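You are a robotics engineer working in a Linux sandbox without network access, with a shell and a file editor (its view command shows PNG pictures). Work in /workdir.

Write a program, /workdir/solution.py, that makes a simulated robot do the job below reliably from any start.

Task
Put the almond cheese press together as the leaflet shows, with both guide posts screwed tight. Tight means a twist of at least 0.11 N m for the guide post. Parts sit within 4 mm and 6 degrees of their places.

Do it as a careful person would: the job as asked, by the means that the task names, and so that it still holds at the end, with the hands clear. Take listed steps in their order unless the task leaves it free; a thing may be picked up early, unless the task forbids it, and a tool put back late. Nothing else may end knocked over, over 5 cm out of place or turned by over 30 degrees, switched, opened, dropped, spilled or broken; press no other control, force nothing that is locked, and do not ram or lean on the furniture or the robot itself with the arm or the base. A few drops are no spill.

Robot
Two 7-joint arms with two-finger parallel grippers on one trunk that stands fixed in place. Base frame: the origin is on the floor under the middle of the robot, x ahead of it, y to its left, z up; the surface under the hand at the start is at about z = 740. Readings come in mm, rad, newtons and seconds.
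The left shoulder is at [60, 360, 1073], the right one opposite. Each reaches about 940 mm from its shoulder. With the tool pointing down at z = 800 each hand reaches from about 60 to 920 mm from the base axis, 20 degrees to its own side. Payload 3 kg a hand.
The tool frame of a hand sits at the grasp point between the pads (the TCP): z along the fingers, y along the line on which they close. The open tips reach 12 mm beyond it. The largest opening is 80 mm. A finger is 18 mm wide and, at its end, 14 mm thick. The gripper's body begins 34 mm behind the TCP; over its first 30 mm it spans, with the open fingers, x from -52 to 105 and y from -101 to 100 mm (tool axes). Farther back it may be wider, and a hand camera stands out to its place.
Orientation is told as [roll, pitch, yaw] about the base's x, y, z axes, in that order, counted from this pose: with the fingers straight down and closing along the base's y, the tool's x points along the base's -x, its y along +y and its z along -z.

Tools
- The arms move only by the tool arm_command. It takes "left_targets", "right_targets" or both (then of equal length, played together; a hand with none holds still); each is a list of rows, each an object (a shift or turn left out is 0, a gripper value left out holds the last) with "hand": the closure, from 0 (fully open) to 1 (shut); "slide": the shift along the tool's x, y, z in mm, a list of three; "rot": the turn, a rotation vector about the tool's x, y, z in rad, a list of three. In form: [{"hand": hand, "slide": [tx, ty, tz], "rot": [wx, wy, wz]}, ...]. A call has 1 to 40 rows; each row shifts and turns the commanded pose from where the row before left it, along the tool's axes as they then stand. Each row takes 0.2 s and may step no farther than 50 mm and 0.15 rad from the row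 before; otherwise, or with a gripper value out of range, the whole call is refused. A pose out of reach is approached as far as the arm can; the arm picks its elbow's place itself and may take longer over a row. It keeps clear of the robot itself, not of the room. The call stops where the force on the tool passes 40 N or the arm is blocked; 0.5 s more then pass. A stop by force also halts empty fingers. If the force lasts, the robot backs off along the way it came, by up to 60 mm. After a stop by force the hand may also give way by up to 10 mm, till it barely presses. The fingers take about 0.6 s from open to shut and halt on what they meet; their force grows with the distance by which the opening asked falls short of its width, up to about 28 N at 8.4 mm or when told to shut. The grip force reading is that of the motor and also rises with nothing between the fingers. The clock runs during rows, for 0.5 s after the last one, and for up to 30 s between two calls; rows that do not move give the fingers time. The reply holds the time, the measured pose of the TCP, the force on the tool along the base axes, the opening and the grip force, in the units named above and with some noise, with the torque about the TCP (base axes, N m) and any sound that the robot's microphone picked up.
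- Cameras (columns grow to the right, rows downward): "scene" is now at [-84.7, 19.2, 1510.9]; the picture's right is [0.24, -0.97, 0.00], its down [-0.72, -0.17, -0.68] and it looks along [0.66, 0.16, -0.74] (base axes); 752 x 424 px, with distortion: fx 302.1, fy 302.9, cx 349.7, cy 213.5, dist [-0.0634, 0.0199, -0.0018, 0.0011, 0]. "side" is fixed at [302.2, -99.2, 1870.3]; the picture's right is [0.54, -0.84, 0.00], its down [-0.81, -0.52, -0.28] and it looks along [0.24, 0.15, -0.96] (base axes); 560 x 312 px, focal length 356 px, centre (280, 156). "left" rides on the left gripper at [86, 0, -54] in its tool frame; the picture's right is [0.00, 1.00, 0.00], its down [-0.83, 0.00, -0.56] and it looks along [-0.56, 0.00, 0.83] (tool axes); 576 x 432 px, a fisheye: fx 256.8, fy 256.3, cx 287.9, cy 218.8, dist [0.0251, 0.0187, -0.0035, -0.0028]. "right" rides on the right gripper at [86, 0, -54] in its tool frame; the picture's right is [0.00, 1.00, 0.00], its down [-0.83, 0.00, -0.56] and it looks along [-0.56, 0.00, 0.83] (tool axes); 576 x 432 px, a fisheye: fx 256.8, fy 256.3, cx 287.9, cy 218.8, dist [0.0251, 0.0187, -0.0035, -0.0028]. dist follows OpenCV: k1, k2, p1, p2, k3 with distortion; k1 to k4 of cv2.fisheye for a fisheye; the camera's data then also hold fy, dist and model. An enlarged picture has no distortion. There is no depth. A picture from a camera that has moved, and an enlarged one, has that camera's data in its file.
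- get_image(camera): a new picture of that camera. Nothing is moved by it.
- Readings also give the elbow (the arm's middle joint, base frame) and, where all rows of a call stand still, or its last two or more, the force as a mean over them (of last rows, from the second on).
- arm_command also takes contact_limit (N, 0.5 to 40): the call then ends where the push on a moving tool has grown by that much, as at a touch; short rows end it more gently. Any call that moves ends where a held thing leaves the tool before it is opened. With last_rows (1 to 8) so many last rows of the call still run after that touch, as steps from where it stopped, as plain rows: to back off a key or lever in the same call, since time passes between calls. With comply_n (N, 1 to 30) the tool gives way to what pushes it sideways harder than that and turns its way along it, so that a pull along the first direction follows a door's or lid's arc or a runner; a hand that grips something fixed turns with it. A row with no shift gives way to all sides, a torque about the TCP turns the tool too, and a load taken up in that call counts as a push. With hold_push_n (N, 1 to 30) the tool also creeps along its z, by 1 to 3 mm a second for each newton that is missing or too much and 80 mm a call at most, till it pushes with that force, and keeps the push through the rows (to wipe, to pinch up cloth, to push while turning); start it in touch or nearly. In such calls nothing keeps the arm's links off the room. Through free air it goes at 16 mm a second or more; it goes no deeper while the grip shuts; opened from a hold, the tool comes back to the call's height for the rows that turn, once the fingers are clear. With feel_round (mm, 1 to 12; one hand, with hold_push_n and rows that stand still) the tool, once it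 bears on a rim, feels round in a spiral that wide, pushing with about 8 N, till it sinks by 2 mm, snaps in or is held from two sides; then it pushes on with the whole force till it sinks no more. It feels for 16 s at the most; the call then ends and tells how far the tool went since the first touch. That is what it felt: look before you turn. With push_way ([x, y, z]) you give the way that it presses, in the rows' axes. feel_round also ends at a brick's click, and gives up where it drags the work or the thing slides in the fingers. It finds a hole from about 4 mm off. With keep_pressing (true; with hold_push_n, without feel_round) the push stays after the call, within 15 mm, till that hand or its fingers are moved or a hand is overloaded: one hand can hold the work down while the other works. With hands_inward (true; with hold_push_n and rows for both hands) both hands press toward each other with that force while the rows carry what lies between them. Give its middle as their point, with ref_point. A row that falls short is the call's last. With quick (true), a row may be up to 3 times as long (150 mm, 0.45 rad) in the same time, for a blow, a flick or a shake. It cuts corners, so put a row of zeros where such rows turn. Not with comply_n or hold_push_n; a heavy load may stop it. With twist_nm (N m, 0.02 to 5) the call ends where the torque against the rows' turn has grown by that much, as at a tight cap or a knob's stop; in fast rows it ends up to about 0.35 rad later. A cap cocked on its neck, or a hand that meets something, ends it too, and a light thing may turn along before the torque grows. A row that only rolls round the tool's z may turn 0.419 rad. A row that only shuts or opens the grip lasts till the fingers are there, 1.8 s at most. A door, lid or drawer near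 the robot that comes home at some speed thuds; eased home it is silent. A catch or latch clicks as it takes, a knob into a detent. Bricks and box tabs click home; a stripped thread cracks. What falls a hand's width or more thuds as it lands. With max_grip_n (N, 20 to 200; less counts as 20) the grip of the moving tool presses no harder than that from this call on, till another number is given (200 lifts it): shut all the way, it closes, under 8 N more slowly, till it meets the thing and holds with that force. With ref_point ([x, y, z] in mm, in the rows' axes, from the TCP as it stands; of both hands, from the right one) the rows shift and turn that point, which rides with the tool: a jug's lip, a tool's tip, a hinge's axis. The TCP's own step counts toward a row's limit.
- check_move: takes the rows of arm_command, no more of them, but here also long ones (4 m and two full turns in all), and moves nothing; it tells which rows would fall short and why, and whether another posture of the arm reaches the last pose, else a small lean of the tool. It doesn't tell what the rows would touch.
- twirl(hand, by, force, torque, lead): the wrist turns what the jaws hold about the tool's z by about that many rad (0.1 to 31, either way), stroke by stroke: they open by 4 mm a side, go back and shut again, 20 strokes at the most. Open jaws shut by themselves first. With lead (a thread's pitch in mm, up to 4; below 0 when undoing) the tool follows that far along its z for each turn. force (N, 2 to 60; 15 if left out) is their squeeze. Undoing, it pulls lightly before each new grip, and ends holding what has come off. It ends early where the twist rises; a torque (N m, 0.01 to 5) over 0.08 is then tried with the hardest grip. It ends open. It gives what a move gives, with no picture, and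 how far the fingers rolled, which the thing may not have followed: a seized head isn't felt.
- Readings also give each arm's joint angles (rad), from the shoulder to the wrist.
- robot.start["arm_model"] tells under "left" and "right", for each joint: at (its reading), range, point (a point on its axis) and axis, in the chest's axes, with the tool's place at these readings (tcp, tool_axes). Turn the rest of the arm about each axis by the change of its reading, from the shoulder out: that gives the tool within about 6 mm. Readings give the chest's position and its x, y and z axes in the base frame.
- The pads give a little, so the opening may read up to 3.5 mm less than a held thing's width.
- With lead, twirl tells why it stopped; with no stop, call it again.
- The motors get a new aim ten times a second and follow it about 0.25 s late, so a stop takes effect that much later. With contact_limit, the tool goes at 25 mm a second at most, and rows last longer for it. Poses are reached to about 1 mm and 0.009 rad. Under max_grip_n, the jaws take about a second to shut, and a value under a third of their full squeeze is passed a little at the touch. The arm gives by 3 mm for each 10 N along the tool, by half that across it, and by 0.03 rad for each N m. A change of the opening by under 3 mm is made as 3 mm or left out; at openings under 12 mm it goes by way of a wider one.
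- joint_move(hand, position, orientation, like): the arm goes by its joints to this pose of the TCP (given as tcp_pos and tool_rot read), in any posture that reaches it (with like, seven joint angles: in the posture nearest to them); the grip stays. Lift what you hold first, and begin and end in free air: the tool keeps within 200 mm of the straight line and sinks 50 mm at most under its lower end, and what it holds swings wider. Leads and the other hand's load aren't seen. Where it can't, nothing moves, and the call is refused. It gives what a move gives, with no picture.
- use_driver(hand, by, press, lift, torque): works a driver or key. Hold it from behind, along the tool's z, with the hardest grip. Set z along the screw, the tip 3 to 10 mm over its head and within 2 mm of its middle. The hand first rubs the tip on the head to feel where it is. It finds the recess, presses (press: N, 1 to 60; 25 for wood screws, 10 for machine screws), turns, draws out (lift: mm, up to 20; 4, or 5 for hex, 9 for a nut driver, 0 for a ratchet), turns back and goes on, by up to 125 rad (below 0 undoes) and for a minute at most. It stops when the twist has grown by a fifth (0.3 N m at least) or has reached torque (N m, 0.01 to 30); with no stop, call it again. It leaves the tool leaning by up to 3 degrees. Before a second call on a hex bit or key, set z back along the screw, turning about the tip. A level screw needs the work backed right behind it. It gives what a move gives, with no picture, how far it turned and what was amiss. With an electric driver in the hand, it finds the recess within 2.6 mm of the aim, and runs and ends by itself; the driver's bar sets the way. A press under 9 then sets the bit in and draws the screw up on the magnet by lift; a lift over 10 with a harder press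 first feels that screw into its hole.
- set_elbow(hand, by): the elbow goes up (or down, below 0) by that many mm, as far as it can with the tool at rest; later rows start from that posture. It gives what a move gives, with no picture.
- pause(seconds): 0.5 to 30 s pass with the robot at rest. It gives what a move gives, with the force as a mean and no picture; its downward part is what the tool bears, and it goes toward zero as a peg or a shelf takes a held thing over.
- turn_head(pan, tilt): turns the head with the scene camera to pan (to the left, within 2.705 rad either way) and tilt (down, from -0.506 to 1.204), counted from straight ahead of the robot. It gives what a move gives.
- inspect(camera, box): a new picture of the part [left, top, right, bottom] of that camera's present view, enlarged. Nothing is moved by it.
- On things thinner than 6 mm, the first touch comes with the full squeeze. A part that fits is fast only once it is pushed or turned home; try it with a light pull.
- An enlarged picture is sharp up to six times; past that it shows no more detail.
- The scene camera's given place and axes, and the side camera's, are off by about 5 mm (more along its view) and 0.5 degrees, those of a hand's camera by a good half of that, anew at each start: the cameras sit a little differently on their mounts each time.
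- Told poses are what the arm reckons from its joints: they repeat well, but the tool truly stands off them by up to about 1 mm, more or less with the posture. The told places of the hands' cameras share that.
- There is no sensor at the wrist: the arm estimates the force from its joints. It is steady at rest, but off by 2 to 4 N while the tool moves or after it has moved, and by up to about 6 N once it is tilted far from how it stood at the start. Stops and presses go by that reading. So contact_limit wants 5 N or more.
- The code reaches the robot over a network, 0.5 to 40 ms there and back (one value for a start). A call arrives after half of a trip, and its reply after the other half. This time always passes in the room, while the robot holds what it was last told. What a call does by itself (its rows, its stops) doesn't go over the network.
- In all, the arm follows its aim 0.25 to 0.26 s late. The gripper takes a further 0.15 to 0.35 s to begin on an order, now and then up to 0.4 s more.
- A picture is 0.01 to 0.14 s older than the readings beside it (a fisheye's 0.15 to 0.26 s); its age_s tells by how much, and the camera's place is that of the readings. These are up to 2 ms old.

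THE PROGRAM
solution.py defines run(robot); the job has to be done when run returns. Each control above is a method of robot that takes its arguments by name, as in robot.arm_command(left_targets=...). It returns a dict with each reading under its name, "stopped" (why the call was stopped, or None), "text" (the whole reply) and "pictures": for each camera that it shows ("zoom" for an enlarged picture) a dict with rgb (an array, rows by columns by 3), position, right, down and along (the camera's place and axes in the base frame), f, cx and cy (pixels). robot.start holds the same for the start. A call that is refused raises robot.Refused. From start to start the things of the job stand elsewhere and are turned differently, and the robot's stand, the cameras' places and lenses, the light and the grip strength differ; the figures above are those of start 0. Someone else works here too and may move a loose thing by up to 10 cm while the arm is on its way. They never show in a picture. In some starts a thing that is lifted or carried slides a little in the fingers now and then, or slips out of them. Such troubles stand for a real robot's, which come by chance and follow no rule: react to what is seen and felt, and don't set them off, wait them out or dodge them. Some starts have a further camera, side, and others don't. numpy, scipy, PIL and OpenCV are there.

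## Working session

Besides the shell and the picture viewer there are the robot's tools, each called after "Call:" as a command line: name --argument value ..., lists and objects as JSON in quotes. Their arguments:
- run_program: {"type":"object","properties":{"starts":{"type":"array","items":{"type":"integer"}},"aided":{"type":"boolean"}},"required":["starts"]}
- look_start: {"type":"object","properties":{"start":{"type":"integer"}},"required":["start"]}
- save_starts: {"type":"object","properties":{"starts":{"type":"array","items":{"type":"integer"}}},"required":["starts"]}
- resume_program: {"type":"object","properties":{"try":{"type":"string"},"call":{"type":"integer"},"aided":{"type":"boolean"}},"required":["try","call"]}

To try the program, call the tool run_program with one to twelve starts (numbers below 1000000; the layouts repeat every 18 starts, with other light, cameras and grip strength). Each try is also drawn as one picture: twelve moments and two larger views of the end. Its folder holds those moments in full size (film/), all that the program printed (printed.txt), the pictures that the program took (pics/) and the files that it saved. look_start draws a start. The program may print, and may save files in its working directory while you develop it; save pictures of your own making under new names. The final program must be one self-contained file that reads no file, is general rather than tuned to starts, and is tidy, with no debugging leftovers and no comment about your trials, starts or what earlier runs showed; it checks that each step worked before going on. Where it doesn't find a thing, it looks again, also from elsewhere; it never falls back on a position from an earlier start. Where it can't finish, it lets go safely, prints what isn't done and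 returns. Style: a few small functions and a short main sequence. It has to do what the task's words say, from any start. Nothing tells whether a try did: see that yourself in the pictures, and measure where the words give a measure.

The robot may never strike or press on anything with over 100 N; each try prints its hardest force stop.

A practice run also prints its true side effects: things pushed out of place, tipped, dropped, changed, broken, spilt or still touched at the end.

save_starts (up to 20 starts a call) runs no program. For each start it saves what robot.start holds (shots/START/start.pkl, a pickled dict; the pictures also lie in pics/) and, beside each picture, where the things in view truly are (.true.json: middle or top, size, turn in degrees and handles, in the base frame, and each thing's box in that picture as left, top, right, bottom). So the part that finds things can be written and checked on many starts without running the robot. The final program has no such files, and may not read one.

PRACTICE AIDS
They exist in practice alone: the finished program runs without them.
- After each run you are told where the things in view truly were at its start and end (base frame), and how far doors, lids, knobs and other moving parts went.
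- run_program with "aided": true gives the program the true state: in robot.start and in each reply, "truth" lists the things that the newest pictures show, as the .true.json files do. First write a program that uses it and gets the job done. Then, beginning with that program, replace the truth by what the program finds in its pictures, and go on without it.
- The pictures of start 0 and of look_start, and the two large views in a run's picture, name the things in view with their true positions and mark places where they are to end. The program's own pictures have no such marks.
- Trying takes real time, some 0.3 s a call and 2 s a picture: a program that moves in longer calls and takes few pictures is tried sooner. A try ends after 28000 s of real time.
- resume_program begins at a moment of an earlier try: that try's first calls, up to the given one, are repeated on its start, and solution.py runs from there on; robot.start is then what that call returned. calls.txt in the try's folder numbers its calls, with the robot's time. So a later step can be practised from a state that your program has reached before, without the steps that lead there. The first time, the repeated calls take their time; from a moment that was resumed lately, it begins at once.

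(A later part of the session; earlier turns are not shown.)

View /workdir/runs/002_start0/pics/001_zoom.png

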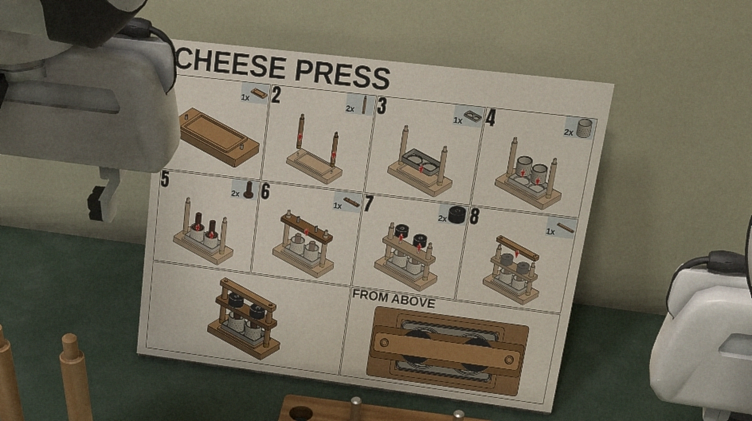

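View /workdir/runs/002_start0/pics/002_zoom.png

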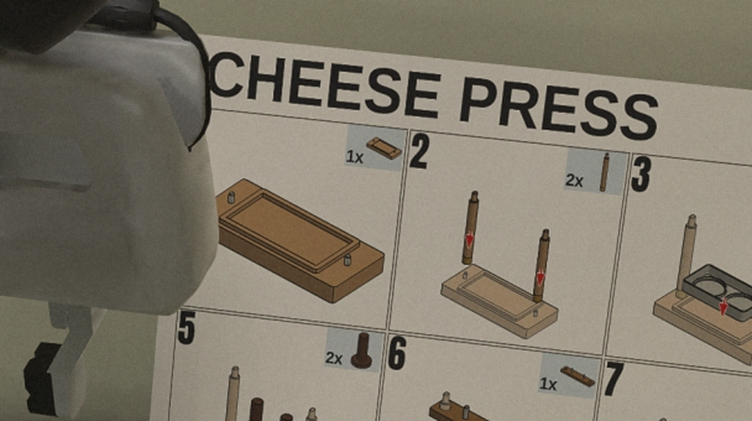

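View /workdir/runs/002_start0/pics/006_zoom.png

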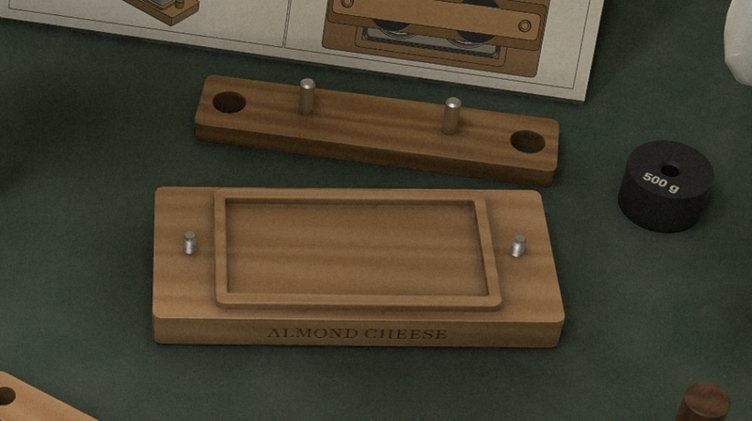

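View /workdir/runs/002_start0/pics/007_zoom.png

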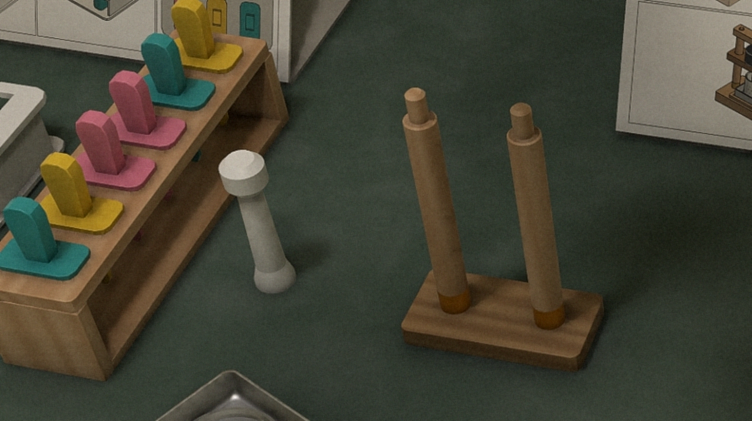

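View /workdir/runs/002_start0/pics/008_zoom.png

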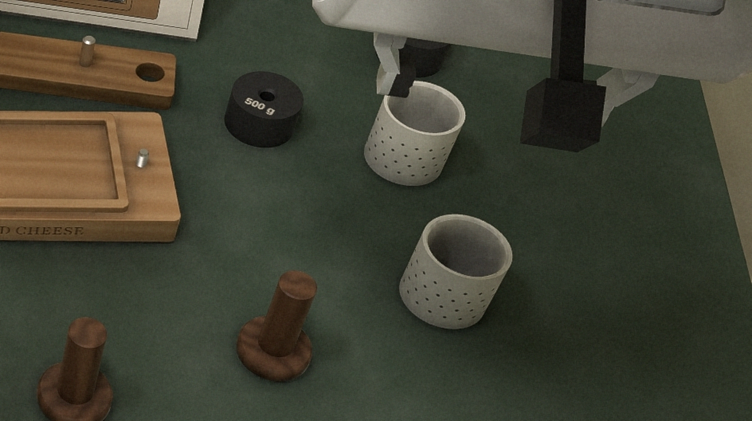

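View /workdir/runs/002_start0/film.png

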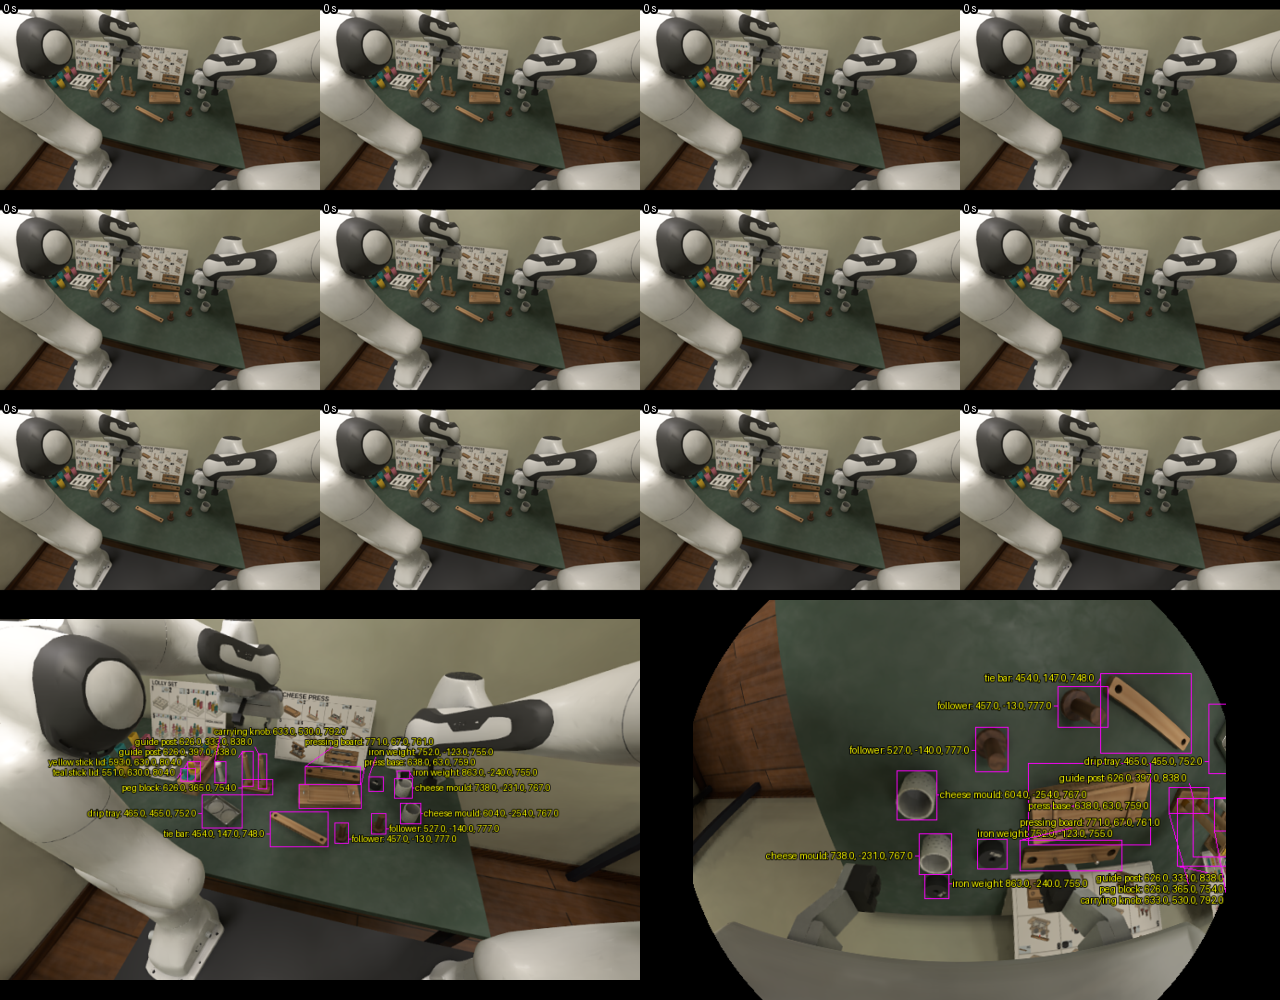

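```bash
cd /workdir; python3 -c "
from PIL import Image
ims=[Image.open(f'runs/002_start0/pics/00{i}_zoom.png') for i in (3,4,5)]
W=max(i.width for i in ims);H=sum(i.height for i in ims)
o=Image.new('RGB',(W,H));y=0
for i in ims:o.paste(i,(0,y));y+=i.height
o.save('pics/leaf.png')
for k in range(3):
  o=Image.new('RGB',(752*2,424*3))
  for j in range(6):
    o.paste(Image.open(f'shots/{k*6+j}/pics/000_scene.png'),((j%2)*752,(j//2)*424))
  o.save(f'pics/scenes{k}.png')
"
python3 - <<'EOF'
import json,pickle,glob
for s in range(18):
    d=pickle.load(open(f'/workdir/shots/{s}/start.pkl','rb'))
    things={}
    for f in glob.glob(f'/workdir/shots/{s}/pics/*.true.json'):
        for t in json.load(open(f))['things']:
            things[(t['name'],tuple(t['centre']))]=t
    print('==',s,d['left_tcp_pos'],d['left_tool_rot'],d['right_tcp_pos'],d['right_tool_rot'],d['chest position'],d['head pan, tilt'],list(d['pictures']))
    for k in sorted(things):
        t=things[k]; print('   ',t['name'],t['centre'],t['size'],t['yaw'],t['tilt'],t['foot_top_z'])
EOF
```

```text
== 0 [584.0, 323.3, 1077.7] [0.0, 0.0, 0.0] [494.8, -187.5, 1027.5] [0.0, -0.002, 0.0] [0.1, 0.2, 1073.1] [0.237, 0.829] ['scene', 'right', 'left', 'side']
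    carrying knob [633.0, 530.0, 792.0] [28.0, 28.0, 103.0] -90.0 0 [740.0, 843.0]
    cheese mould [604.0, -254.0, 767.0] [58.0, 58.0, 55.0] -11.0 0 [740.0, 795.0]
    cheese mould [738.0, -231.0, 767.0] [58.0, 58.0, 55.0] 41.0 0 [740.0, 795.0]
    drip tray [465.0, 455.0, 752.0] [153.0, 79.0, 24.0] -114.0 0 [740.0, 764.0]
    follower [457.0, -13.0, 777.0] [49.0, 49.0, 75.0] -167.0 0 [740.0, 815.0]
    follower [527.0, -140.0, 777.0] [49.0, 49.0, 75.0] 106.0 0 [740.0, 815.0]
    guide post [626.0, 333.0, 838.0] [20.0, 20.0, 169.0] -89.0 0 [754.0, 923.0]
    guide post [626.0, 397.0, 838.0] [20.0, 20.0, 169.0] -89.0 0 [754.0, 923.0]
    iron weight [752.0, -123.0, 755.0] [54.0, 54.0, 31.0] -111.0 0 [740.0, 771.0]
    iron weight [863.0, -240.0, 755.0] [54.0, 54.0, 31.0] 145.0 0 [740.0, 771.0]
    peg block [626.0, 365.0, 754.0] [120.0, 60.0, 28.0] -89.0 0 [740.0, 768.0]
    press base [638.0, 63.0, 759.0] [244.0, 112.0, 39.0] -77.0 0 [740.0, 779.0]
    pressing board [771.0, 67.0, 761.0] [240.0, 52.0, 42.0] -88.0 0 [740.0, 782.0]
    teal stick lid [551.0, 630.0, 804.0] [30.0, 54.0, 104.0] 0.0 0 [752.0, 856.0]
    tie bar [454.0, 147.0, 748.0] [232.0, 30.0, 16.0] -109.0 0 [740.0, 756.0]
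    yellow stick lid [593.0, 630.0, 804.0] [30.0, 54.0, 104.0] 0.0 0 [752.0, 856.0]
== 1 [531.1, 212.4, 1026.4] [0.0, 0.0, 0.002] [480.0, -190.9, 1092.1] [0.0, 0.0, 0.0] [0.1, 0.0, 1073.1] [0.234, 0.834] ['scene', 'right', 'left', 'side']
    carrying knob [633.0, 580.0, 792.0] [28.0, 28.0, 103.0] -90.0 0 [740.0, 843.0]
    cheese mould [438.0, -95.0, 767.0] [58.0, 58.0, 55.0] 32.0 0 [740.0, 795.0]
    cheese mould [606.0, -78.0, 767.0] [58.0, 58.0, 55.0] -162.0 0 [740.0, 795.0]
    cheese press leaflet [920.0, 140.0, 873.0] [420.0, 193.0, 265.0] -89.0 0 [740.0, 1005.0]
    drip tray [449.0, 379.0, 752.0] [153.0, 79.0, 24.0] 0.0 0 [740.0, 764.0]
    follower [701.0, -225.0, 777.0] [49.0, 49.0, 75.0] 148.0 0 [740.0, 815.0]
    follower [926.0, -193.0, 777.0] [49.0, 49.0, 75.0] -93.0 0 [740.0, 815.0]
    guide post [685.0, 429.0, 838.0] [20.0, 20.0, 169.0] -80.0 0 [754.0, 923.0]
    guide post [696.0, 366.0, 838.0] [20.0, 20.0, 169.0] -80.0 0 [754.0, 923.0]
    iron weight [490.0, 7.0, 755.0] [54.0, 54.0, 31.0] 155.0 0 [740.0, 771.0]
    iron weight [719.0, -67.0, 755.0] [54.0, 54.0, 31.0] 102.0 0 [740.0, 771.0]
    peg block [690.0, 397.0, 754.0] [120.0, 60.0, 28.0] -80.0 0 [740.0, 768.0]
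    press base [654.0, 126.0, 759.0] [244.0, 112.0, 39.0] -85.0 0 [740.0, 779.0]
    pressing board [774.0, 147.0, 761.0] [240.0, 52.0, 42.0] -90.0 0 [740.0, 782.0]
    tie bar [479.0, 175.0, 748.0] [232.0, 30.0, 16.0] -59.0 0 [740.0, 756.0]
== 2 [591.9, 170.9, 1075.5] [0.002, 0.0, -0.004] [549.2, -304.0, 1080.6] [0.0, 0.0, 0.0] [0.1, -0.2, 1072.9] [-0.009, 0.815] ['scene', 'right', 'left', 'side']
    cheese mould [545.0, 104.0, 767.0] [58.0, 58.0, 55.0] -144.0 0 [740.0, 795.0]
    cheese mould [722.0, -127.0, 767.0] [58.0, 58.0, 55.0] -141.0 0 [740.0, 795.0]
    drip tray [613.0, 336.0, 752.0] [153.0, 79.0, 24.0] 91.0 0 [740.0, 764.0]
    follower [552.0, -264.0, 777.0] [49.0, 49.0, 75.0] 117.0 0 [740.0, 815.0]
    follower [606.0, -141.0, 777.0] [49.0, 49.0, 75.0] -95.0 0 [740.0, 815.0]
    guide post [755.0, 355.0, 838.0] [20.0, 20.0, 169.0] -58.0 0 [754.0, 923.0]
    guide post [789.0, 301.0, 838.0] [20.0, 20.0, 169.0] -58.0 0 [754.0, 923.0]
    iron weight [763.0, -220.0, 755.0] [54.0, 54.0, 31.0] -128.0 0 [740.0, 771.0]
    iron weight [830.0, -104.0, 755.0] [54.0, 54.0, 31.0] -99.0 0 [740.0, 771.0]
    peg block [772.0, 328.0, 754.0] [120.0, 60.0, 28.0] -58.0 0 [740.0, 768.0]
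    press base [696.0, 92.0, 759.0] [244.0, 112.0, 39.0] -87.0 0 [740.0, 779.0]
    pressing board [831.0, 122.0, 761.0] [240.0, 52.0, 42.0] -92.0 0 [740.0, 782.0]
    tie bar [475.0, -74.0, 748.0] [232.0, 30.0, 16.0] 111.0 0 [740.0, 756.0]
== 3 [602.7, 190.7, 1025.1] [0.0, 0.0, 0.002] [529.2, -186.6, 1091.1] [0.003, 0.0, -0.002] [0.1, 0.1, 1073.0] [-0.073, 0.812] ['scene', 'right', 'left', 'side']
    carrying knob [633.0, 480.0, 792.0] [28.0, 28.0, 103.0] -90.0 0 [740.0, 843.0]
    cheese mould [437.0, -119.0, 767.0] [58.0, 58.0, 55.0] -42.0 0 [740.0, 795.0]
    cheese mould [592.0, -163.0, 767.0] [58.0, 58.0, 55.0] 83.0 0 [740.0, 795.0]
    cheese press leaflet [929.0, 71.0, 873.0] [420.0, 193.0, 265.0] -89.0 0 [740.0, 1005.0]
    drip tray [569.0, 300.0, 752.0] [153.0, 79.0, 24.0] -10.0 0 [740.0, 764.0]
    follower [460.0, 73.0, 777.0] [49.0, 49.0, 75.0] -166.0 0 [740.0, 815.0]
    follower [885.0, -249.0, 777.0] [49.0, 49.0, 75.0] 155.0 0 [740.0, 815.0]
    guide post [750.0, 328.0, 838.0] [20.0, 20.0, 169.0] -81.0 0 [754.0, 923.0]
    guide post [761.0, 265.0, 838.0] [20.0, 20.0, 169.0] -81.0 0 [754.0, 923.0]
    iron weight [554.0, -298.0, 755.0] [54.0, 54.0, 31.0] -86.0 0 [740.0, 771.0]
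    iron weight [738.0, -182.0, 755.0] [54.0, 54.0, 31.0] -160.0 0 [740.0, 771.0]
    peg block [755.0, 297.0, 754.0] [120.0, 60.0, 28.0] -81.0 0 [740.0, 768.0]
    press base [663.0, 56.0, 759.0] [244.0, 112.0, 39.0] -87.0 0 [740.0, 779.0]
    pressing board [774.0, 55.0, 761.0] [240.0, 52.0, 42.0] -87.0 0 [740.0, 782.0]
    tie bar [544.0, 18.0, 748.0] [232.0, 30.0, 16.0] 90.0 0 [740.0, 756.0]
    yellow stick lid [593.0, 580.0, 804.0] [30.0, 54.0, 104.0] 0.0 0 [752.0, 856.0]
== 4 [524.0, 231.7, 1069.2] [0.0, 0.0, 0.0] [548.3, -140.0, 1057.3] [0.0, 0.0, 0.0] [-0.1, -0.0, 1072.9] [0.262, 0.826] ['scene', 'right', 'left', 'side']
    cheese mould [617.0, -9.0, 767.0] [58.0, 58.0, 55.0] 100.0 0 [740.0, 795.0]
    cheese mould [619.0, -160.0, 767.0] [58.0, 58.0, 55.0] -107.0 0 [740.0, 795.0]
    drip tray [474.0, 454.0, 752.0] [153.0, 79.0, 24.0] -64.0 0 [740.0, 764.0]
    follower [520.0, -24.0, 777.0] [49.0, 49.0, 75.0] -44.0 0 [740.0, 815.0]
    follower [766.0, -209.0, 777.0] [49.0, 49.0, 75.0] 34.0 0 [740.0, 815.0]
    guide post [695.0, 388.0, 838.0] [20.0, 20.0, 169.0] -91.0 0 [754.0, 923.0]
    guide post [696.0, 452.0, 838.0] [20.0, 20.0, 169.0] -91.0 0 [754.0, 923.0]
    iron weight [438.0, 6.0, 755.0] [54.0, 54.0, 31.0] -90.0 0 [740.0, 771.0]
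    iron weight [764.0, -60.0, 755.0] [54.0, 54.0, 31.0] 62.0 0 [740.0, 771.0]
    peg block [696.0, 420.0, 754.0] [120.0, 60.0, 28.0] -91.0 0 [740.0, 768.0]
    press base [666.0, 174.0, 759.0] [244.0, 112.0, 39.0] -95.0 0 [740.0, 779.0]
    pressing board [773.0, 150.0, 761.0] [240.0, 52.0, 42.0] -90.0 0 [740.0, 782.0]
    tie bar [446.0, 147.0, 748.0] [232.0, 30.0, 16.0] -17.0 0 [740.0, 756.0]
== 5 [535.5, 178.5, 1049.6] [0.0, 0.0, 0.002] [481.8, -329.2, 1036.5] [0.0, 0.0, 0.0] [0.1, 0.1, 1073.0] [-0.049, 0.853] ['scene', 'right', 'left', 'side']
    carrying knob [633.0, 480.0, 792.0] [28.0, 28.0, 103.0] -90.0 0 [740.0, 843.0]
    cheese mould [419.0, -1.0, 767.0] [58.0, 58.0, 55.0] -36.0 0 [740.0, 795.0]
    cheese mould [495.0, -197.0, 767.0] [58.0, 58.0, 55.0] -31.0 0 [740.0, 795.0]
    drip tray [563.0, 334.0, 752.0] [153.0, 79.0, 24.0] 104.0 0 [740.0, 764.0]
    follower [425.0, -86.0, 777.0] [49.0, 49.0, 75.0] -2.0 0 [740.0, 815.0]
    follower [647.0, -358.0, 777.0] [49.0, 49.0, 75.0] -137.0 0 [740.0, 815.0]
    guide post [750.0, 261.0, 838.0] [20.0, 20.0, 169.0] -103.0 0 [754.0, 923.0]
    guide post [765.0, 324.0, 838.0] [20.0, 20.0, 169.0] -103.0 0 [754.0, 923.0]
    iron weight [618.0, -144.0, 755.0] [54.0, 54.0, 31.0] 50.0 0 [740.0, 771.0]
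    iron weight [773.0, -248.0, 755.0] [54.0, 54.0, 31.0] -49.0 0 [740.0, 771.0]
    peg block [758.0, 292.0, 754.0] [120.0, 60.0, 28.0] -103.0 0 [740.0, 768.0]
    press base [649.0, 36.0, 759.0] [244.0, 112.0, 39.0] -88.0 0 [740.0, 779.0]
    pressing board [766.0, -15.0, 761.0] [240.0, 52.0, 42.0] -89.0 0 [740.0, 782.0]
    tie bar [527.0, 47.0, 748.0] [232.0, 30.0, 16.0] -93.0 0 [740.0, 756.0]
== 6 [523.6, 159.4, 988.9] [0.0, 0.0, 0.002] [454.8, -248.9, 1033.7] [0.0, 0.0, 0.0] [0.1, 0.2, 1073.0] [-0.073, 0.817] ['scene', 'right', 'left', 'side']
    carrying knob [683.0, 480.0, 792.0] [28.0, 28.0, 103.0] -90.0 0 [740.0, 843.0]
    cheese mould [475.0, -114.0, 767.0] [58.0, 58.0, 55.0] -1.0 0 [740.0, 795.0]
    cheese mould [679.0, -167.0, 767.0] [58.0, 58.0, 55.0] -158.0 0 [740.0, 795.0]
    drip tray [480.0, 116.0, 752.0] [153.0, 79.0, 24.0] 91.0 0 [740.0, 764.0]
    follower [674.0, -348.0, 777.0] [49.0, 49.0, 75.0] 6.0 0 [740.0, 815.0]
    follower [899.0, -309.0, 777.0] [49.0, 49.0, 75.0] 0.0 0 [740.0, 815.0]
    guide post [743.0, 311.0, 838.0] [20.0, 20.0, 169.0] -72.0 0 [754.0, 923.0]
    guide post [763.0, 250.0, 838.0] [20.0, 20.0, 169.0] -72.0 0 [754.0, 923.0]
    iron weight [778.0, -314.0, 755.0] [54.0, 54.0, 31.0] 120.0 0 [740.0, 771.0]
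    iron weight [801.0, -188.0, 755.0] [54.0, 54.0, 31.0] -118.0 0 [740.0, 771.0]
    peg block [753.0, 281.0, 754.0] [120.0, 60.0, 28.0] -72.0 0 [740.0, 768.0]
    press base [716.0, 55.0, 759.0] [244.0, 112.0, 39.0] -89.0 0 [740.0, 779.0]
    pressing board [823.0, 50.0, 761.0] [240.0, 52.0, 42.0] -90.0 0 [740.0, 782.0]
    tie bar [576.0, 72.0, 748.0] [232.0, 30.0, 16.0] -97.0 0 [740.0, 756.0]
== 7 [564.9, 318.0, 1062.6] [0.0, -0.002, 0.0] [572.9, -228.8, 1008.0] [0.0, 0.0, -0.002] [-0.1, 0.0, 1073.1] [0.134, 0.799] ['scene', 'right', 'left', 'side']
    carrying knob [733.0, 580.0, 792.0] [28.0, 28.0, 103.0] -90.0 0 [740.0, 843.0]
    cheese mould [693.0, -120.0, 767.0] [58.0, 58.0, 55.0] -21.0 0 [740.0, 795.0]
    cheese mould [767.0, -30.0, 767.0] [58.0, 58.0, 55.0] -98.0 0 [740.0, 795.0]
    drip tray [567.0, 251.0, 752.0] [153.0, 79.0, 24.0] -9.0 0 [740.0, 764.0]
    follower [498.0, -196.0, 777.0] [49.0, 49.0, 75.0] 104.0 0 [740.0, 815.0]
    follower [910.0, -115.0, 777.0] [49.0, 49.0, 75.0] -2.0 0 [740.0, 815.0]
    guide post [772.0, 366.0, 838.0] [20.0, 20.0, 169.0] -101.0 0 [754.0, 923.0]
    guide post [785.0, 429.0, 838.0] [20.0, 20.0, 169.0] -101.0 0 [754.0, 923.0]
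    iron weight [707.0, -233.0, 755.0] [54.0, 54.0, 31.0] -1.0 0 [740.0, 771.0]
    iron weight [807.0, -197.0, 755.0] [54.0, 54.0, 31.0] -34.0 0 [740.0, 771.0]
    peg block [778.0, 398.0, 754.0] [120.0, 60.0, 28.0] -101.0 0 [740.0, 768.0]
    press base [766.0, 173.0, 759.0] [244.0, 112.0, 39.0] -90.0 0 [740.0, 779.0]
    pressing board [875.0, 188.0, 761.0] [240.0, 52.0, 42.0] -91.0 0 [740.0, 782.0]
    teal stick lid [650.0, 680.0, 804.0] [30.0, 54.0, 104.0] 0.0 0 [752.0, 856.0]
    tie bar [572.0, 43.0, 748.0] [232.0, 30.0, 16.0] 70.0 0 [740.0, 756.0]
== 8 [634.7, 200.7, 1045.4] [0.0, 0.0, 0.0] [538.2, -236.4, 1069.8] [0.0, 0.0, 0.002] [-0.0, 0.2, 1073.0] [0.091, 0.833] ['scene', 'right', 'left', 'side']
    carrying knob [633.0, 480.0, 792.0] [28.0, 28.0, 103.0] -90.0 0 [740.0, 843.0]
    cheese mould [529.0, -153.0, 767.0] [58.0, 58.0, 55.0] -43.0 0 [740.0, 795.0]
    cheese mould [557.0, -285.0, 767.0] [58.0, 58.0, 55.0] 0.0 0 [740.0, 795.0]
    cheese press leaflet [930.0, 83.0, 873.0] [420.0, 193.0, 265.0] -89.0 0 [740.0, 1005.0]
    drip tray [510.0, 358.0, 752.0] [153.0, 79.0, 24.0] 31.0 0 [740.0, 764.0]
    follower [802.0, -227.0, 777.0] [49.0, 49.0, 75.0] -75.0 0 [740.0, 815.0]
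    follower [886.0, -311.0, 777.0] [49.0, 49.0, 75.0] 17.0 0 [740.0, 815.0]
    guide post [705.0, 248.0, 838.0] [20.0, 20.0, 169.0] -128.0 0 [754.0, 923.0]
    guide post [744.0, 299.0, 838.0] [20.0, 20.0, 169.0] -128.0 0 [754.0, 923.0]
    iron weight [648.0, -218.0, 755.0] [54.0, 54.0, 31.0] 64.0 0 [740.0, 771.0]
    iron weight [669.0, -310.0, 755.0] [54.0, 54.0, 31.0] -105.0 0 [740.0, 771.0]
    peg block [724.0, 274.0, 754.0] [120.0, 60.0, 28.0] -128.0 0 [740.0, 768.0]
    pink stick lid [636.0, 580.0, 804.0] [30.0, 54.0, 104.0] 0.0 0 [752.0, 856.0]
    press base [661.0, 38.0, 759.0] [244.0, 112.0, 39.0] -90.0 0 [740.0, 779.0]
    pressing board [765.0, 60.0, 761.0] [240.0, 52.0, 42.0] -88.0 0 [740.0, 782.0]
    tie bar [442.0, 125.0, 748.0] [232.0, 30.0, 16.0] 8.0 0 [740.0, 756.0]
== 9 [474.0, 341.2, 1033.6] [0.0, 0.002, 0.001] [483.5, -39.3, 1012.1] [0.0, 0.0, 0.0] [-0.1, -0.2, 1072.9] [0.26, 0.808] ['scene', 'right', 'left', 'side']
    carrying knob [633.0, 630.0, 792.0] [28.0, 28.0, 103.0] -90.0 0 [740.0, 843.0]
    cheese mould [722.0, -37.0, 767.0] [58.0, 58.0, 55.0] 175.0 0 [740.0, 795.0]
    cheese mould [798.0, -153.0, 767.0] [58.0, 58.0, 55.0] 151.0 0 [740.0, 795.0]
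    drip tray [632.0, 434.0, 752.0] [153.0, 79.0, 24.0] -84.0 0 [740.0, 764.0]
    follower [450.0, 254.0, 777.0] [49.0, 49.0, 75.0] 37.0 0 [740.0, 815.0]
    follower [662.0, -119.0, 777.0] [49.0, 49.0, 75.0] 68.0 0 [740.0, 815.0]
    guide post [745.0, 465.0, 838.0] [20.0, 20.0, 169.0] -89.0 0 [754.0, 923.0]
    guide post [746.0, 401.0, 838.0] [20.0, 20.0, 169.0] -89.0 0 [754.0, 923.0]
    iron weight [442.0, 75.0, 755.0] [54.0, 54.0, 31.0] -15.0 0 [740.0, 771.0]
    iron weight [617.0, -20.0, 755.0] [54.0, 54.0, 31.0] 153.0 0 [740.0, 771.0]
    peg block [746.0, 433.0, 754.0] [120.0, 60.0, 28.0] -89.0 0 [740.0, 768.0]
    press base [647.0, 180.0, 759.0] [244.0, 112.0, 39.0] -90.0 0 [740.0, 779.0]
    pressing board [791.0, 217.0, 761.0] [240.0, 52.0, 42.0] -88.0 0 [740.0, 782.0]
    tie bar [550.0, 208.0, 748.0] [232.0, 30.0, 16.0] -93.0 0 [740.0, 756.0]
== 10 [478.7, 273.8, 1035.6] [0.001, 0.0, 0.002] [653.2, -167.1, 993.0] [0.002, 0.0, 0.002] [-0.0, 0.1, 1072.9] [0.154, 0.833] ['scene', 'right', 'left', 'side']
    carrying knob [633.0, 580.0, 792.0] [28.0, 28.0, 103.0] -90.0 0 [740.0, 843.0]
    cheese mould [409.0, -59.0, 767.0] [58.0, 58.0, 55.0] 179.0 0 [740.0, 795.0]
    cheese mould [560.0, -187.0, 767.0] [58.0, 58.0, 55.0] 142.0 0 [740.0, 795.0]
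    cheese press leaflet [924.0, 137.0, 873.0] [420.0, 193.0, 265.0] -92.0 0 [740.0, 1005.0]
    drip tray [557.0, 451.0, 752.0] [153.0, 79.0, 24.0] -177.0 0 [740.0, 764.0]
    follower [699.0, -216.0, 777.0] [49.0, 49.0, 75.0] -155.0 0 [740.0, 815.0]
    follower [846.0, -136.0, 777.0] [49.0, 49.0, 75.0] -13.0 0 [740.0, 815.0]
    guide post [741.0, 380.0, 838.0] [20.0, 20.0, 169.0] -95.0 0 [754.0, 923.0]
    guide post [747.0, 443.0, 838.0] [20.0, 20.0, 169.0] -95.0 0 [754.0, 923.0]
    iron weight [633.0, -71.0, 755.0] [54.0, 54.0, 31.0] 176.0 0 [740.0, 771.0]
    iron weight [724.0, -95.0, 755.0] [54.0, 54.0, 31.0] 127.0 0 [740.0, 771.0]
    peg block [744.0, 411.0, 754.0] [120.0, 60.0, 28.0] -95.0 0 [740.0, 768.0]
    press base [656.0, 162.0, 759.0] [244.0, 112.0, 39.0] -90.0 0 [740.0, 779.0]
    pressing board [763.0, 190.0, 761.0] [240.0, 52.0, 42.0] 88.0 0 [740.0, 782.0]
    tie bar [421.0, 209.0, 748.0] [232.0, 30.0, 16.0] 103.0 0 [740.0, 756.0]
== 11 [531.4, 232.9, 1004.8] [0.0, 0.0, 0.0] [484.8, -177.8, 1055.7] [0.003, 0.0, 0.004] [0.1, 0.1, 1073.0] [-0.033, 0.834] ['scene', 'right', 'left', 'side']
    carrying knob [683.0, 530.0, 792.0] [28.0, 28.0, 103.0] -90.0 0 [740.0, 843.0]
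    cheese mould [546.0, -302.0, 767.0] [58.0, 58.0, 55.0] -6.0 0 [740.0, 795.0]
    cheese mould [750.0, -302.0, 767.0] [58.0, 58.0, 55.0] -87.0 0 [740.0, 795.0]
    drip tray [541.0, 311.0, 752.0] [153.0, 79.0, 24.0] 148.0 0 [740.0, 764.0]
    follower [459.0, 84.0, 777.0] [49.0, 49.0, 75.0] -147.0 0 [740.0, 815.0]
    follower [582.0, -131.0, 777.0] [49.0, 49.0, 75.0] -86.0 0 [740.0, 815.0]
    guide post [784.0, 356.0, 838.0] [20.0, 20.0, 169.0] -61.0 0 [754.0, 923.0]
    guide post [815.0, 300.0, 838.0] [20.0, 20.0, 169.0] -61.0 0 [754.0, 923.0]
    iron weight [769.0, -105.0, 755.0] [54.0, 54.0, 31.0] -85.0 0 [740.0, 771.0]
    iron weight [832.0, -193.0, 755.0] [54.0, 54.0, 31.0] -160.0 0 [740.0, 771.0]
    peg block [799.0, 328.0, 754.0] [120.0, 60.0, 28.0] -61.0 0 [740.0, 768.0]
    press base [709.0, 90.0, 759.0] [244.0, 112.0, 39.0] -87.0 0 [740.0, 779.0]
    pressing board [832.0, 101.0, 761.0] [240.0, 52.0, 42.0] -96.0 0 [740.0, 782.0]
    teal stick lid [600.0, 630.0, 804.0] [30.0, 54.0, 104.0] 0.0 0 [752.0, 856.0]
    tie bar [588.0, 78.0, 748.0] [232.0, 30.0, 16.0] -91.0 0 [740.0, 756.0]
== 12 [578.6, 353.6, 1078.6] [0.0, 0.0, 0.002] [599.4, -210.1, 1013.0] [0.0, 0.002, 0.0] [0.0, -0.1, 1073.0] [0.213, 0.827] ['scene', 'right', 'left', 'side']
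    carrying knob [683.0, 530.0, 792.0] [28.0, 28.0, 103.0] -90.0 0 [740.0, 843.0]
    cheese mould [525.0, -284.0, 767.0] [58.0, 58.0, 55.0] -32.0 0 [740.0, 795.0]
    cheese mould [598.0, -141.0, 767.0] [58.0, 58.0, 55.0] -140.0 0 [740.0, 795.0]
    drip tray [537.0, 383.0, 752.0] [153.0, 79.0, 24.0] 65.0 0 [740.0, 764.0]
    follower [515.0, 92.0, 777.0] [49.0, 49.0, 75.0] -87.0 0 [740.0, 815.0]
    follower [756.0, -120.0, 777.0] [49.0, 49.0, 75.0] 141.0 0 [740.0, 815.0]
    guide post [754.0, 353.0, 838.0] [20.0, 20.0, 169.0] -83.0 0 [754.0, 923.0]
    guide post [761.0, 289.0, 838.0] [20.0, 20.0, 169.0] -83.0 0 [754.0, 923.0]
    iron weight [729.0, -213.0, 755.0] [54.0, 54.0, 31.0] -79.0 0 [740.0, 771.0]
    iron weight [810.0, -320.0, 755.0] [54.0, 54.0, 31.0] 124.0 0 [740.0, 771.0]
    peg block [758.0, 321.0, 754.0] [120.0, 60.0, 28.0] -83.0 0 [740.0, 768.0]
    press base [704.0, 109.0, 759.0] [244.0, 112.0, 39.0] -88.0 0 [740.0, 779.0]
    pressing board [819.0, 117.0, 761.0] [240.0, 52.0, 42.0] -91.0 0 [740.0, 782.0]
    teal stick lid [600.0, 630.0, 804.0] [30.0, 54.0, 104.0] 0.0 0 [752.0, 856.0]
    tie bar [607.0, 50.0, 748.0] [232.0, 30.0, 16.0] -90.0 0 [740.0, 756.0]
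    yellow stick lid [643.0, 630.0, 804.0] [30.0, 54.0, 104.0] 0.0 0 [752.0, 856.0]
== 13 [505.3, 265.4, 989.8] [0.0, 0.0, 0.0] [508.7, -164.0, 988.6] [0.0, 0.0, 0.0] [-0.1, 0.1, 1073.0] [0.216, 0.855] ['scene', 'right', 'left', 'side']
    carrying knob [683.0, 580.0, 792.0] [28.0, 28.0, 103.0] -90.0 0 [740.0, 843.0]
    cheese mould [564.0, -193.0, 767.0] [58.0, 58.0, 55.0] 85.0 0 [740.0, 795.0]
    cheese mould [665.0, -62.0, 767.0] [58.0, 58.0, 55.0] -129.0 0 [740.0, 795.0]
    drip tray [539.0, 352.0, 752.0] [153.0, 79.0, 24.0] -167.0 0 [740.0, 764.0]
    follower [524.0, 12.0, 777.0] [49.0, 49.0, 75.0] -120.0 0 [740.0, 815.0]
    follower [781.0, -119.0, 777.0] [49.0, 49.0, 75.0] 52.0 0 [740.0, 815.0]
    guide post [799.0, 321.0, 838.0] [20.0, 20.0, 169.0] -94.0 0 [754.0, 923.0]
    guide post [803.0, 385.0, 838.0] [20.0, 20.0, 169.0] -94.0 0 [754.0, 923.0]
    iron weight [684.0, -229.0, 755.0] [54.0, 54.0, 31.0] 139.0 0 [740.0, 771.0]
    iron weight [898.0, -172.0, 755.0] [54.0, 54.0, 31.0] 117.0 0 [740.0, 771.0]
    peg block [801.0, 353.0, 754.0] [120.0, 60.0, 28.0] -94.0 0 [740.0, 768.0]
    press base [703.0, 150.0, 759.0] [244.0, 112.0, 39.0] -90.0 0 [740.0, 779.0]
    pressing board [812.0, 122.0, 761.0] [240.0, 52.0, 42.0] -85.0 0 [740.0, 782.0]
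    tie bar [495.0, 169.0, 748.0] [232.0, 30.0, 16.0] -52.0 0 [740.0, 756.0]
== 14 [519.1, 266.8, 1081.1] [0.0, 0.0, 0.0] [659.2, -149.0, 1072.5] [0.0, 0.002, -0.002] [0.0, 0.1, 1073.1] [0.084, 0.85] ['scene', 'right', 'left', 'side']
    cheese mould [532.0, 11.0, 767.0] [58.0, 58.0, 55.0] -30.0 0 [740.0, 795.0]
    cheese mould [662.0, -95.0, 767.0] [58.0, 58.0, 55.0] -62.0 0 [740.0, 795.0]
    drip tray [570.0, 399.0, 752.0] [153.0, 79.0, 24.0] 101.0 0 [740.0, 764.0]
    follower [432.0, -2.0, 777.0] [49.0, 49.0, 75.0] 106.0 0 [740.0, 815.0]
    follower [600.0, -238.0, 777.0] [49.0, 49.0, 75.0] 14.0 0 [740.0, 815.0]
    guide post [799.0, 442.0, 838.0] [20.0, 20.0, 169.0] -65.0 0 [754.0, 923.0]
    guide post [826.0, 384.0, 838.0] [20.0, 20.0, 169.0] -65.0 0 [754.0, 923.0]
    iron weight [785.0, -162.0, 755.0] [54.0, 54.0, 31.0] 98.0 0 [740.0, 771.0]
    iron weight [911.0, -209.0, 755.0] [54.0, 54.0, 31.0] -125.0 0 [740.0, 771.0]
    press base [703.0, 168.0, 759.0] [244.0, 112.0, 39.0] -91.0 0 [740.0, 779.0]
    pressing board [826.0, 90.0, 761.0] [240.0, 52.0, 42.0] -95.0 0 [740.0, 782.0]
    tie bar [499.0, 201.0, 748.0] [232.0, 30.0, 16.0] -31.0 0 [740.0, 756.0]
== 15 [556.9, 264.1, 1017.0] [0.0, 0.0, 0.0] [593.9, -239.6, 1036.1] [0.0, -0.002, 0.003] [-0.1, -0.0, 1072.9] [0.066, 0.815] ['scene', 'right', 'left', 'side']
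    carrying knob [683.0, 580.0, 792.0] [28.0, 28.0, 103.0] -90.0 0 [740.0, 843.0]
    cheese mould [579.0, -13.0, 767.0] [58.0, 58.0, 55.0] -9.0 0 [740.0, 795.0]
    cheese mould [708.0, -77.0, 767.0] [58.0, 58.0, 55.0] -151.0 0 [740.0, 795.0]
    drip tray [562.0, 421.0, 752.0] [153.0, 79.0, 24.0] 38.0 0 [740.0, 764.0]
    follower [546.0, -117.0, 777.0] [49.0, 49.0, 75.0] 74.0 0 [740.0, 815.0]
    follower [650.0, -258.0, 777.0] [49.0, 49.0, 75.0] -67.0 0 [740.0, 815.0]
    guide post [776.0, 358.0, 838.0] [20.0, 20.0, 169.0] -97.0 0 [754.0, 923.0]
    guide post [783.0, 421.0, 838.0] [20.0, 20.0, 169.0] -97.0 0 [754.0, 923.0]
    iron weight [816.0, -77.0, 755.0] [54.0, 54.0, 31.0] -43.0 0 [740.0, 771.0]
    iron weight [824.0, -214.0, 755.0] [54.0, 54.0, 31.0] 42.0 0 [740.0, 771.0]
    peg block [779.0, 389.0, 754.0] [120.0, 60.0, 28.0] -97.0 0 [740.0, 768.0]
    press base [699.0, 162.0, 759.0] [244.0, 112.0, 39.0] -94.0 0 [740.0, 779.0]
    pressing board [810.0, 119.0, 761.0] [240.0, 52.0, 42.0] -91.0 0 [740.0, 782.0]
    tie bar [487.0, 153.0, 748.0] [232.0, 30.0, 16.0] -107.0 0 [740.0, 756.0]
== 16 [482.4, 378.7, 1065.5] [0.0, 0.0, 0.0] [643.7, -189.6, 1059.0] [0.0, 0.0, 0.0] [0.0, -0.1, 1073.0] [0.176, 0.86] ['scene', 'right', 'left', 'side']
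    carrying knob [633.0, 630.0, 792.0] [28.0, 28.0, 103.0] -90.0 0 [740.0, 843.0]
    cheese mould [645.0, 11.0, 767.0] [58.0, 58.0, 55.0] -53.0 0 [740.0, 795.0]
    cheese mould [869.0, -180.0, 767.0] [58.0, 58.0, 55.0] 90.0 0 [740.0, 795.0]
    drip tray [407.0, 390.0, 752.0] [153.0, 79.0, 24.0] -98.0 0 [740.0, 764.0]
    follower [394.0, 76.0, 777.0] [49.0, 49.0, 75.0] 148.0 0 [740.0, 815.0]
    follower [827.0, -55.0, 777.0] [49.0, 49.0, 75.0] 171.0 0 [740.0, 815.0]
    guide post [640.0, 443.0, 838.0] [20.0, 20.0, 169.0] -115.0 0 [754.0, 923.0]
    guide post [667.0, 501.0, 838.0] [20.0, 20.0, 169.0] -115.0 0 [754.0, 923.0]
    iron weight [582.0, -226.0, 755.0] [54.0, 54.0, 31.0] -26.0 0 [740.0, 771.0]
    iron weight [694.0, -86.0, 755.0] [54.0, 54.0, 31.0] -60.0 0 [740.0, 771.0]
    peg block [654.0, 472.0, 754.0] [120.0, 60.0, 28.0] -115.0 0 [740.0, 768.0]
    press base [658.0, 206.0, 759.0] [244.0, 112.0, 39.0] -94.0 0 [740.0, 779.0]
    pressing board [789.0, 224.0, 761.0] [240.0, 52.0, 42.0] -91.0 0 [740.0, 782.0]
    teal stick lid [550.0, 730.0, 804.0] [30.0, 54.0, 104.0] 0.0 0 [752.0, 856.0]
    tie bar [421.0, 182.0, 748.0] [232.0, 30.0, 16.0] 8.0 0 [740.0, 756.0]
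    yellow stick lid [593.0, 730.0, 804.0] [30.0, 54.0, 104.0] 0.0 0 [752.0, 856.0]
== 17 [568.7, 273.9, 1090.8] [0.0, 0.002, 0.002] [615.6, -131.0, 1058.7] [0.0, 0.0, 0.0] [-0.0, -0.0, 1072.9] [0.14, 0.864] ['scene', 'right', 'left', 'side']
    carrying knob [633.0, 580.0, 792.0] [28.0, 28.0, 103.0] -90.0 0 [740.0, 843.0]
    cheese mould [510.0, -27.0, 767.0] [58.0, 58.0, 55.0] -25.0 0 [740.0, 795.0]
    cheese mould [702.0, -113.0, 767.0] [58.0, 58.0, 55.0] -178.0 0 [740.0, 795.0]
    cheese press leaflet [923.0, 182.0, 873.0] [420.0, 193.0, 265.0] -87.0 0 [740.0, 1005.0]
    drip tray [459.0, 384.0, 752.0] [153.0, 79.0, 24.0] -122.0 0 [740.0, 764.0]
    follower [524.0, -154.0, 777.0] [49.0, 49.0, 75.0] 4.0 0 [740.0, 815.0]
    follower [665.0, -31.0, 777.0] [49.0, 49.0, 75.0] 145.0 0 [740.0, 815.0]
    guide post [638.0, 457.0, 838.0] [20.0, 20.0, 169.0] -82.0 0 [754.0, 923.0]
    guide post [647.0, 394.0, 838.0] [20.0, 20.0, 169.0] -82.0 0 [754.0, 923.0]
    iron weight [640.0, -218.0, 755.0] [54.0, 54.0, 31.0] 101.0 0 [740.0, 771.0]
    iron weight [821.0, -127.0, 755.0] [54.0, 54.0, 31.0] -38.0 0 [740.0, 771.0]
    peg block [643.0, 425.0, 754.0] [120.0, 60.0, 28.0] -82.0 0 [740.0, 768.0]
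    press base [657.0, 163.0, 759.0] [244.0, 112.0, 39.0] -92.0 0 [740.0, 779.0]
    pressing board [773.0, 150.0, 761.0] [240.0, 52.0, 42.0] -90.0 0 [740.0, 782.0]
    tie bar [422.0, 162.0, 748.0] [232.0, 30.0, 16.0] 32.0 0 [740.0, 756.0]
```

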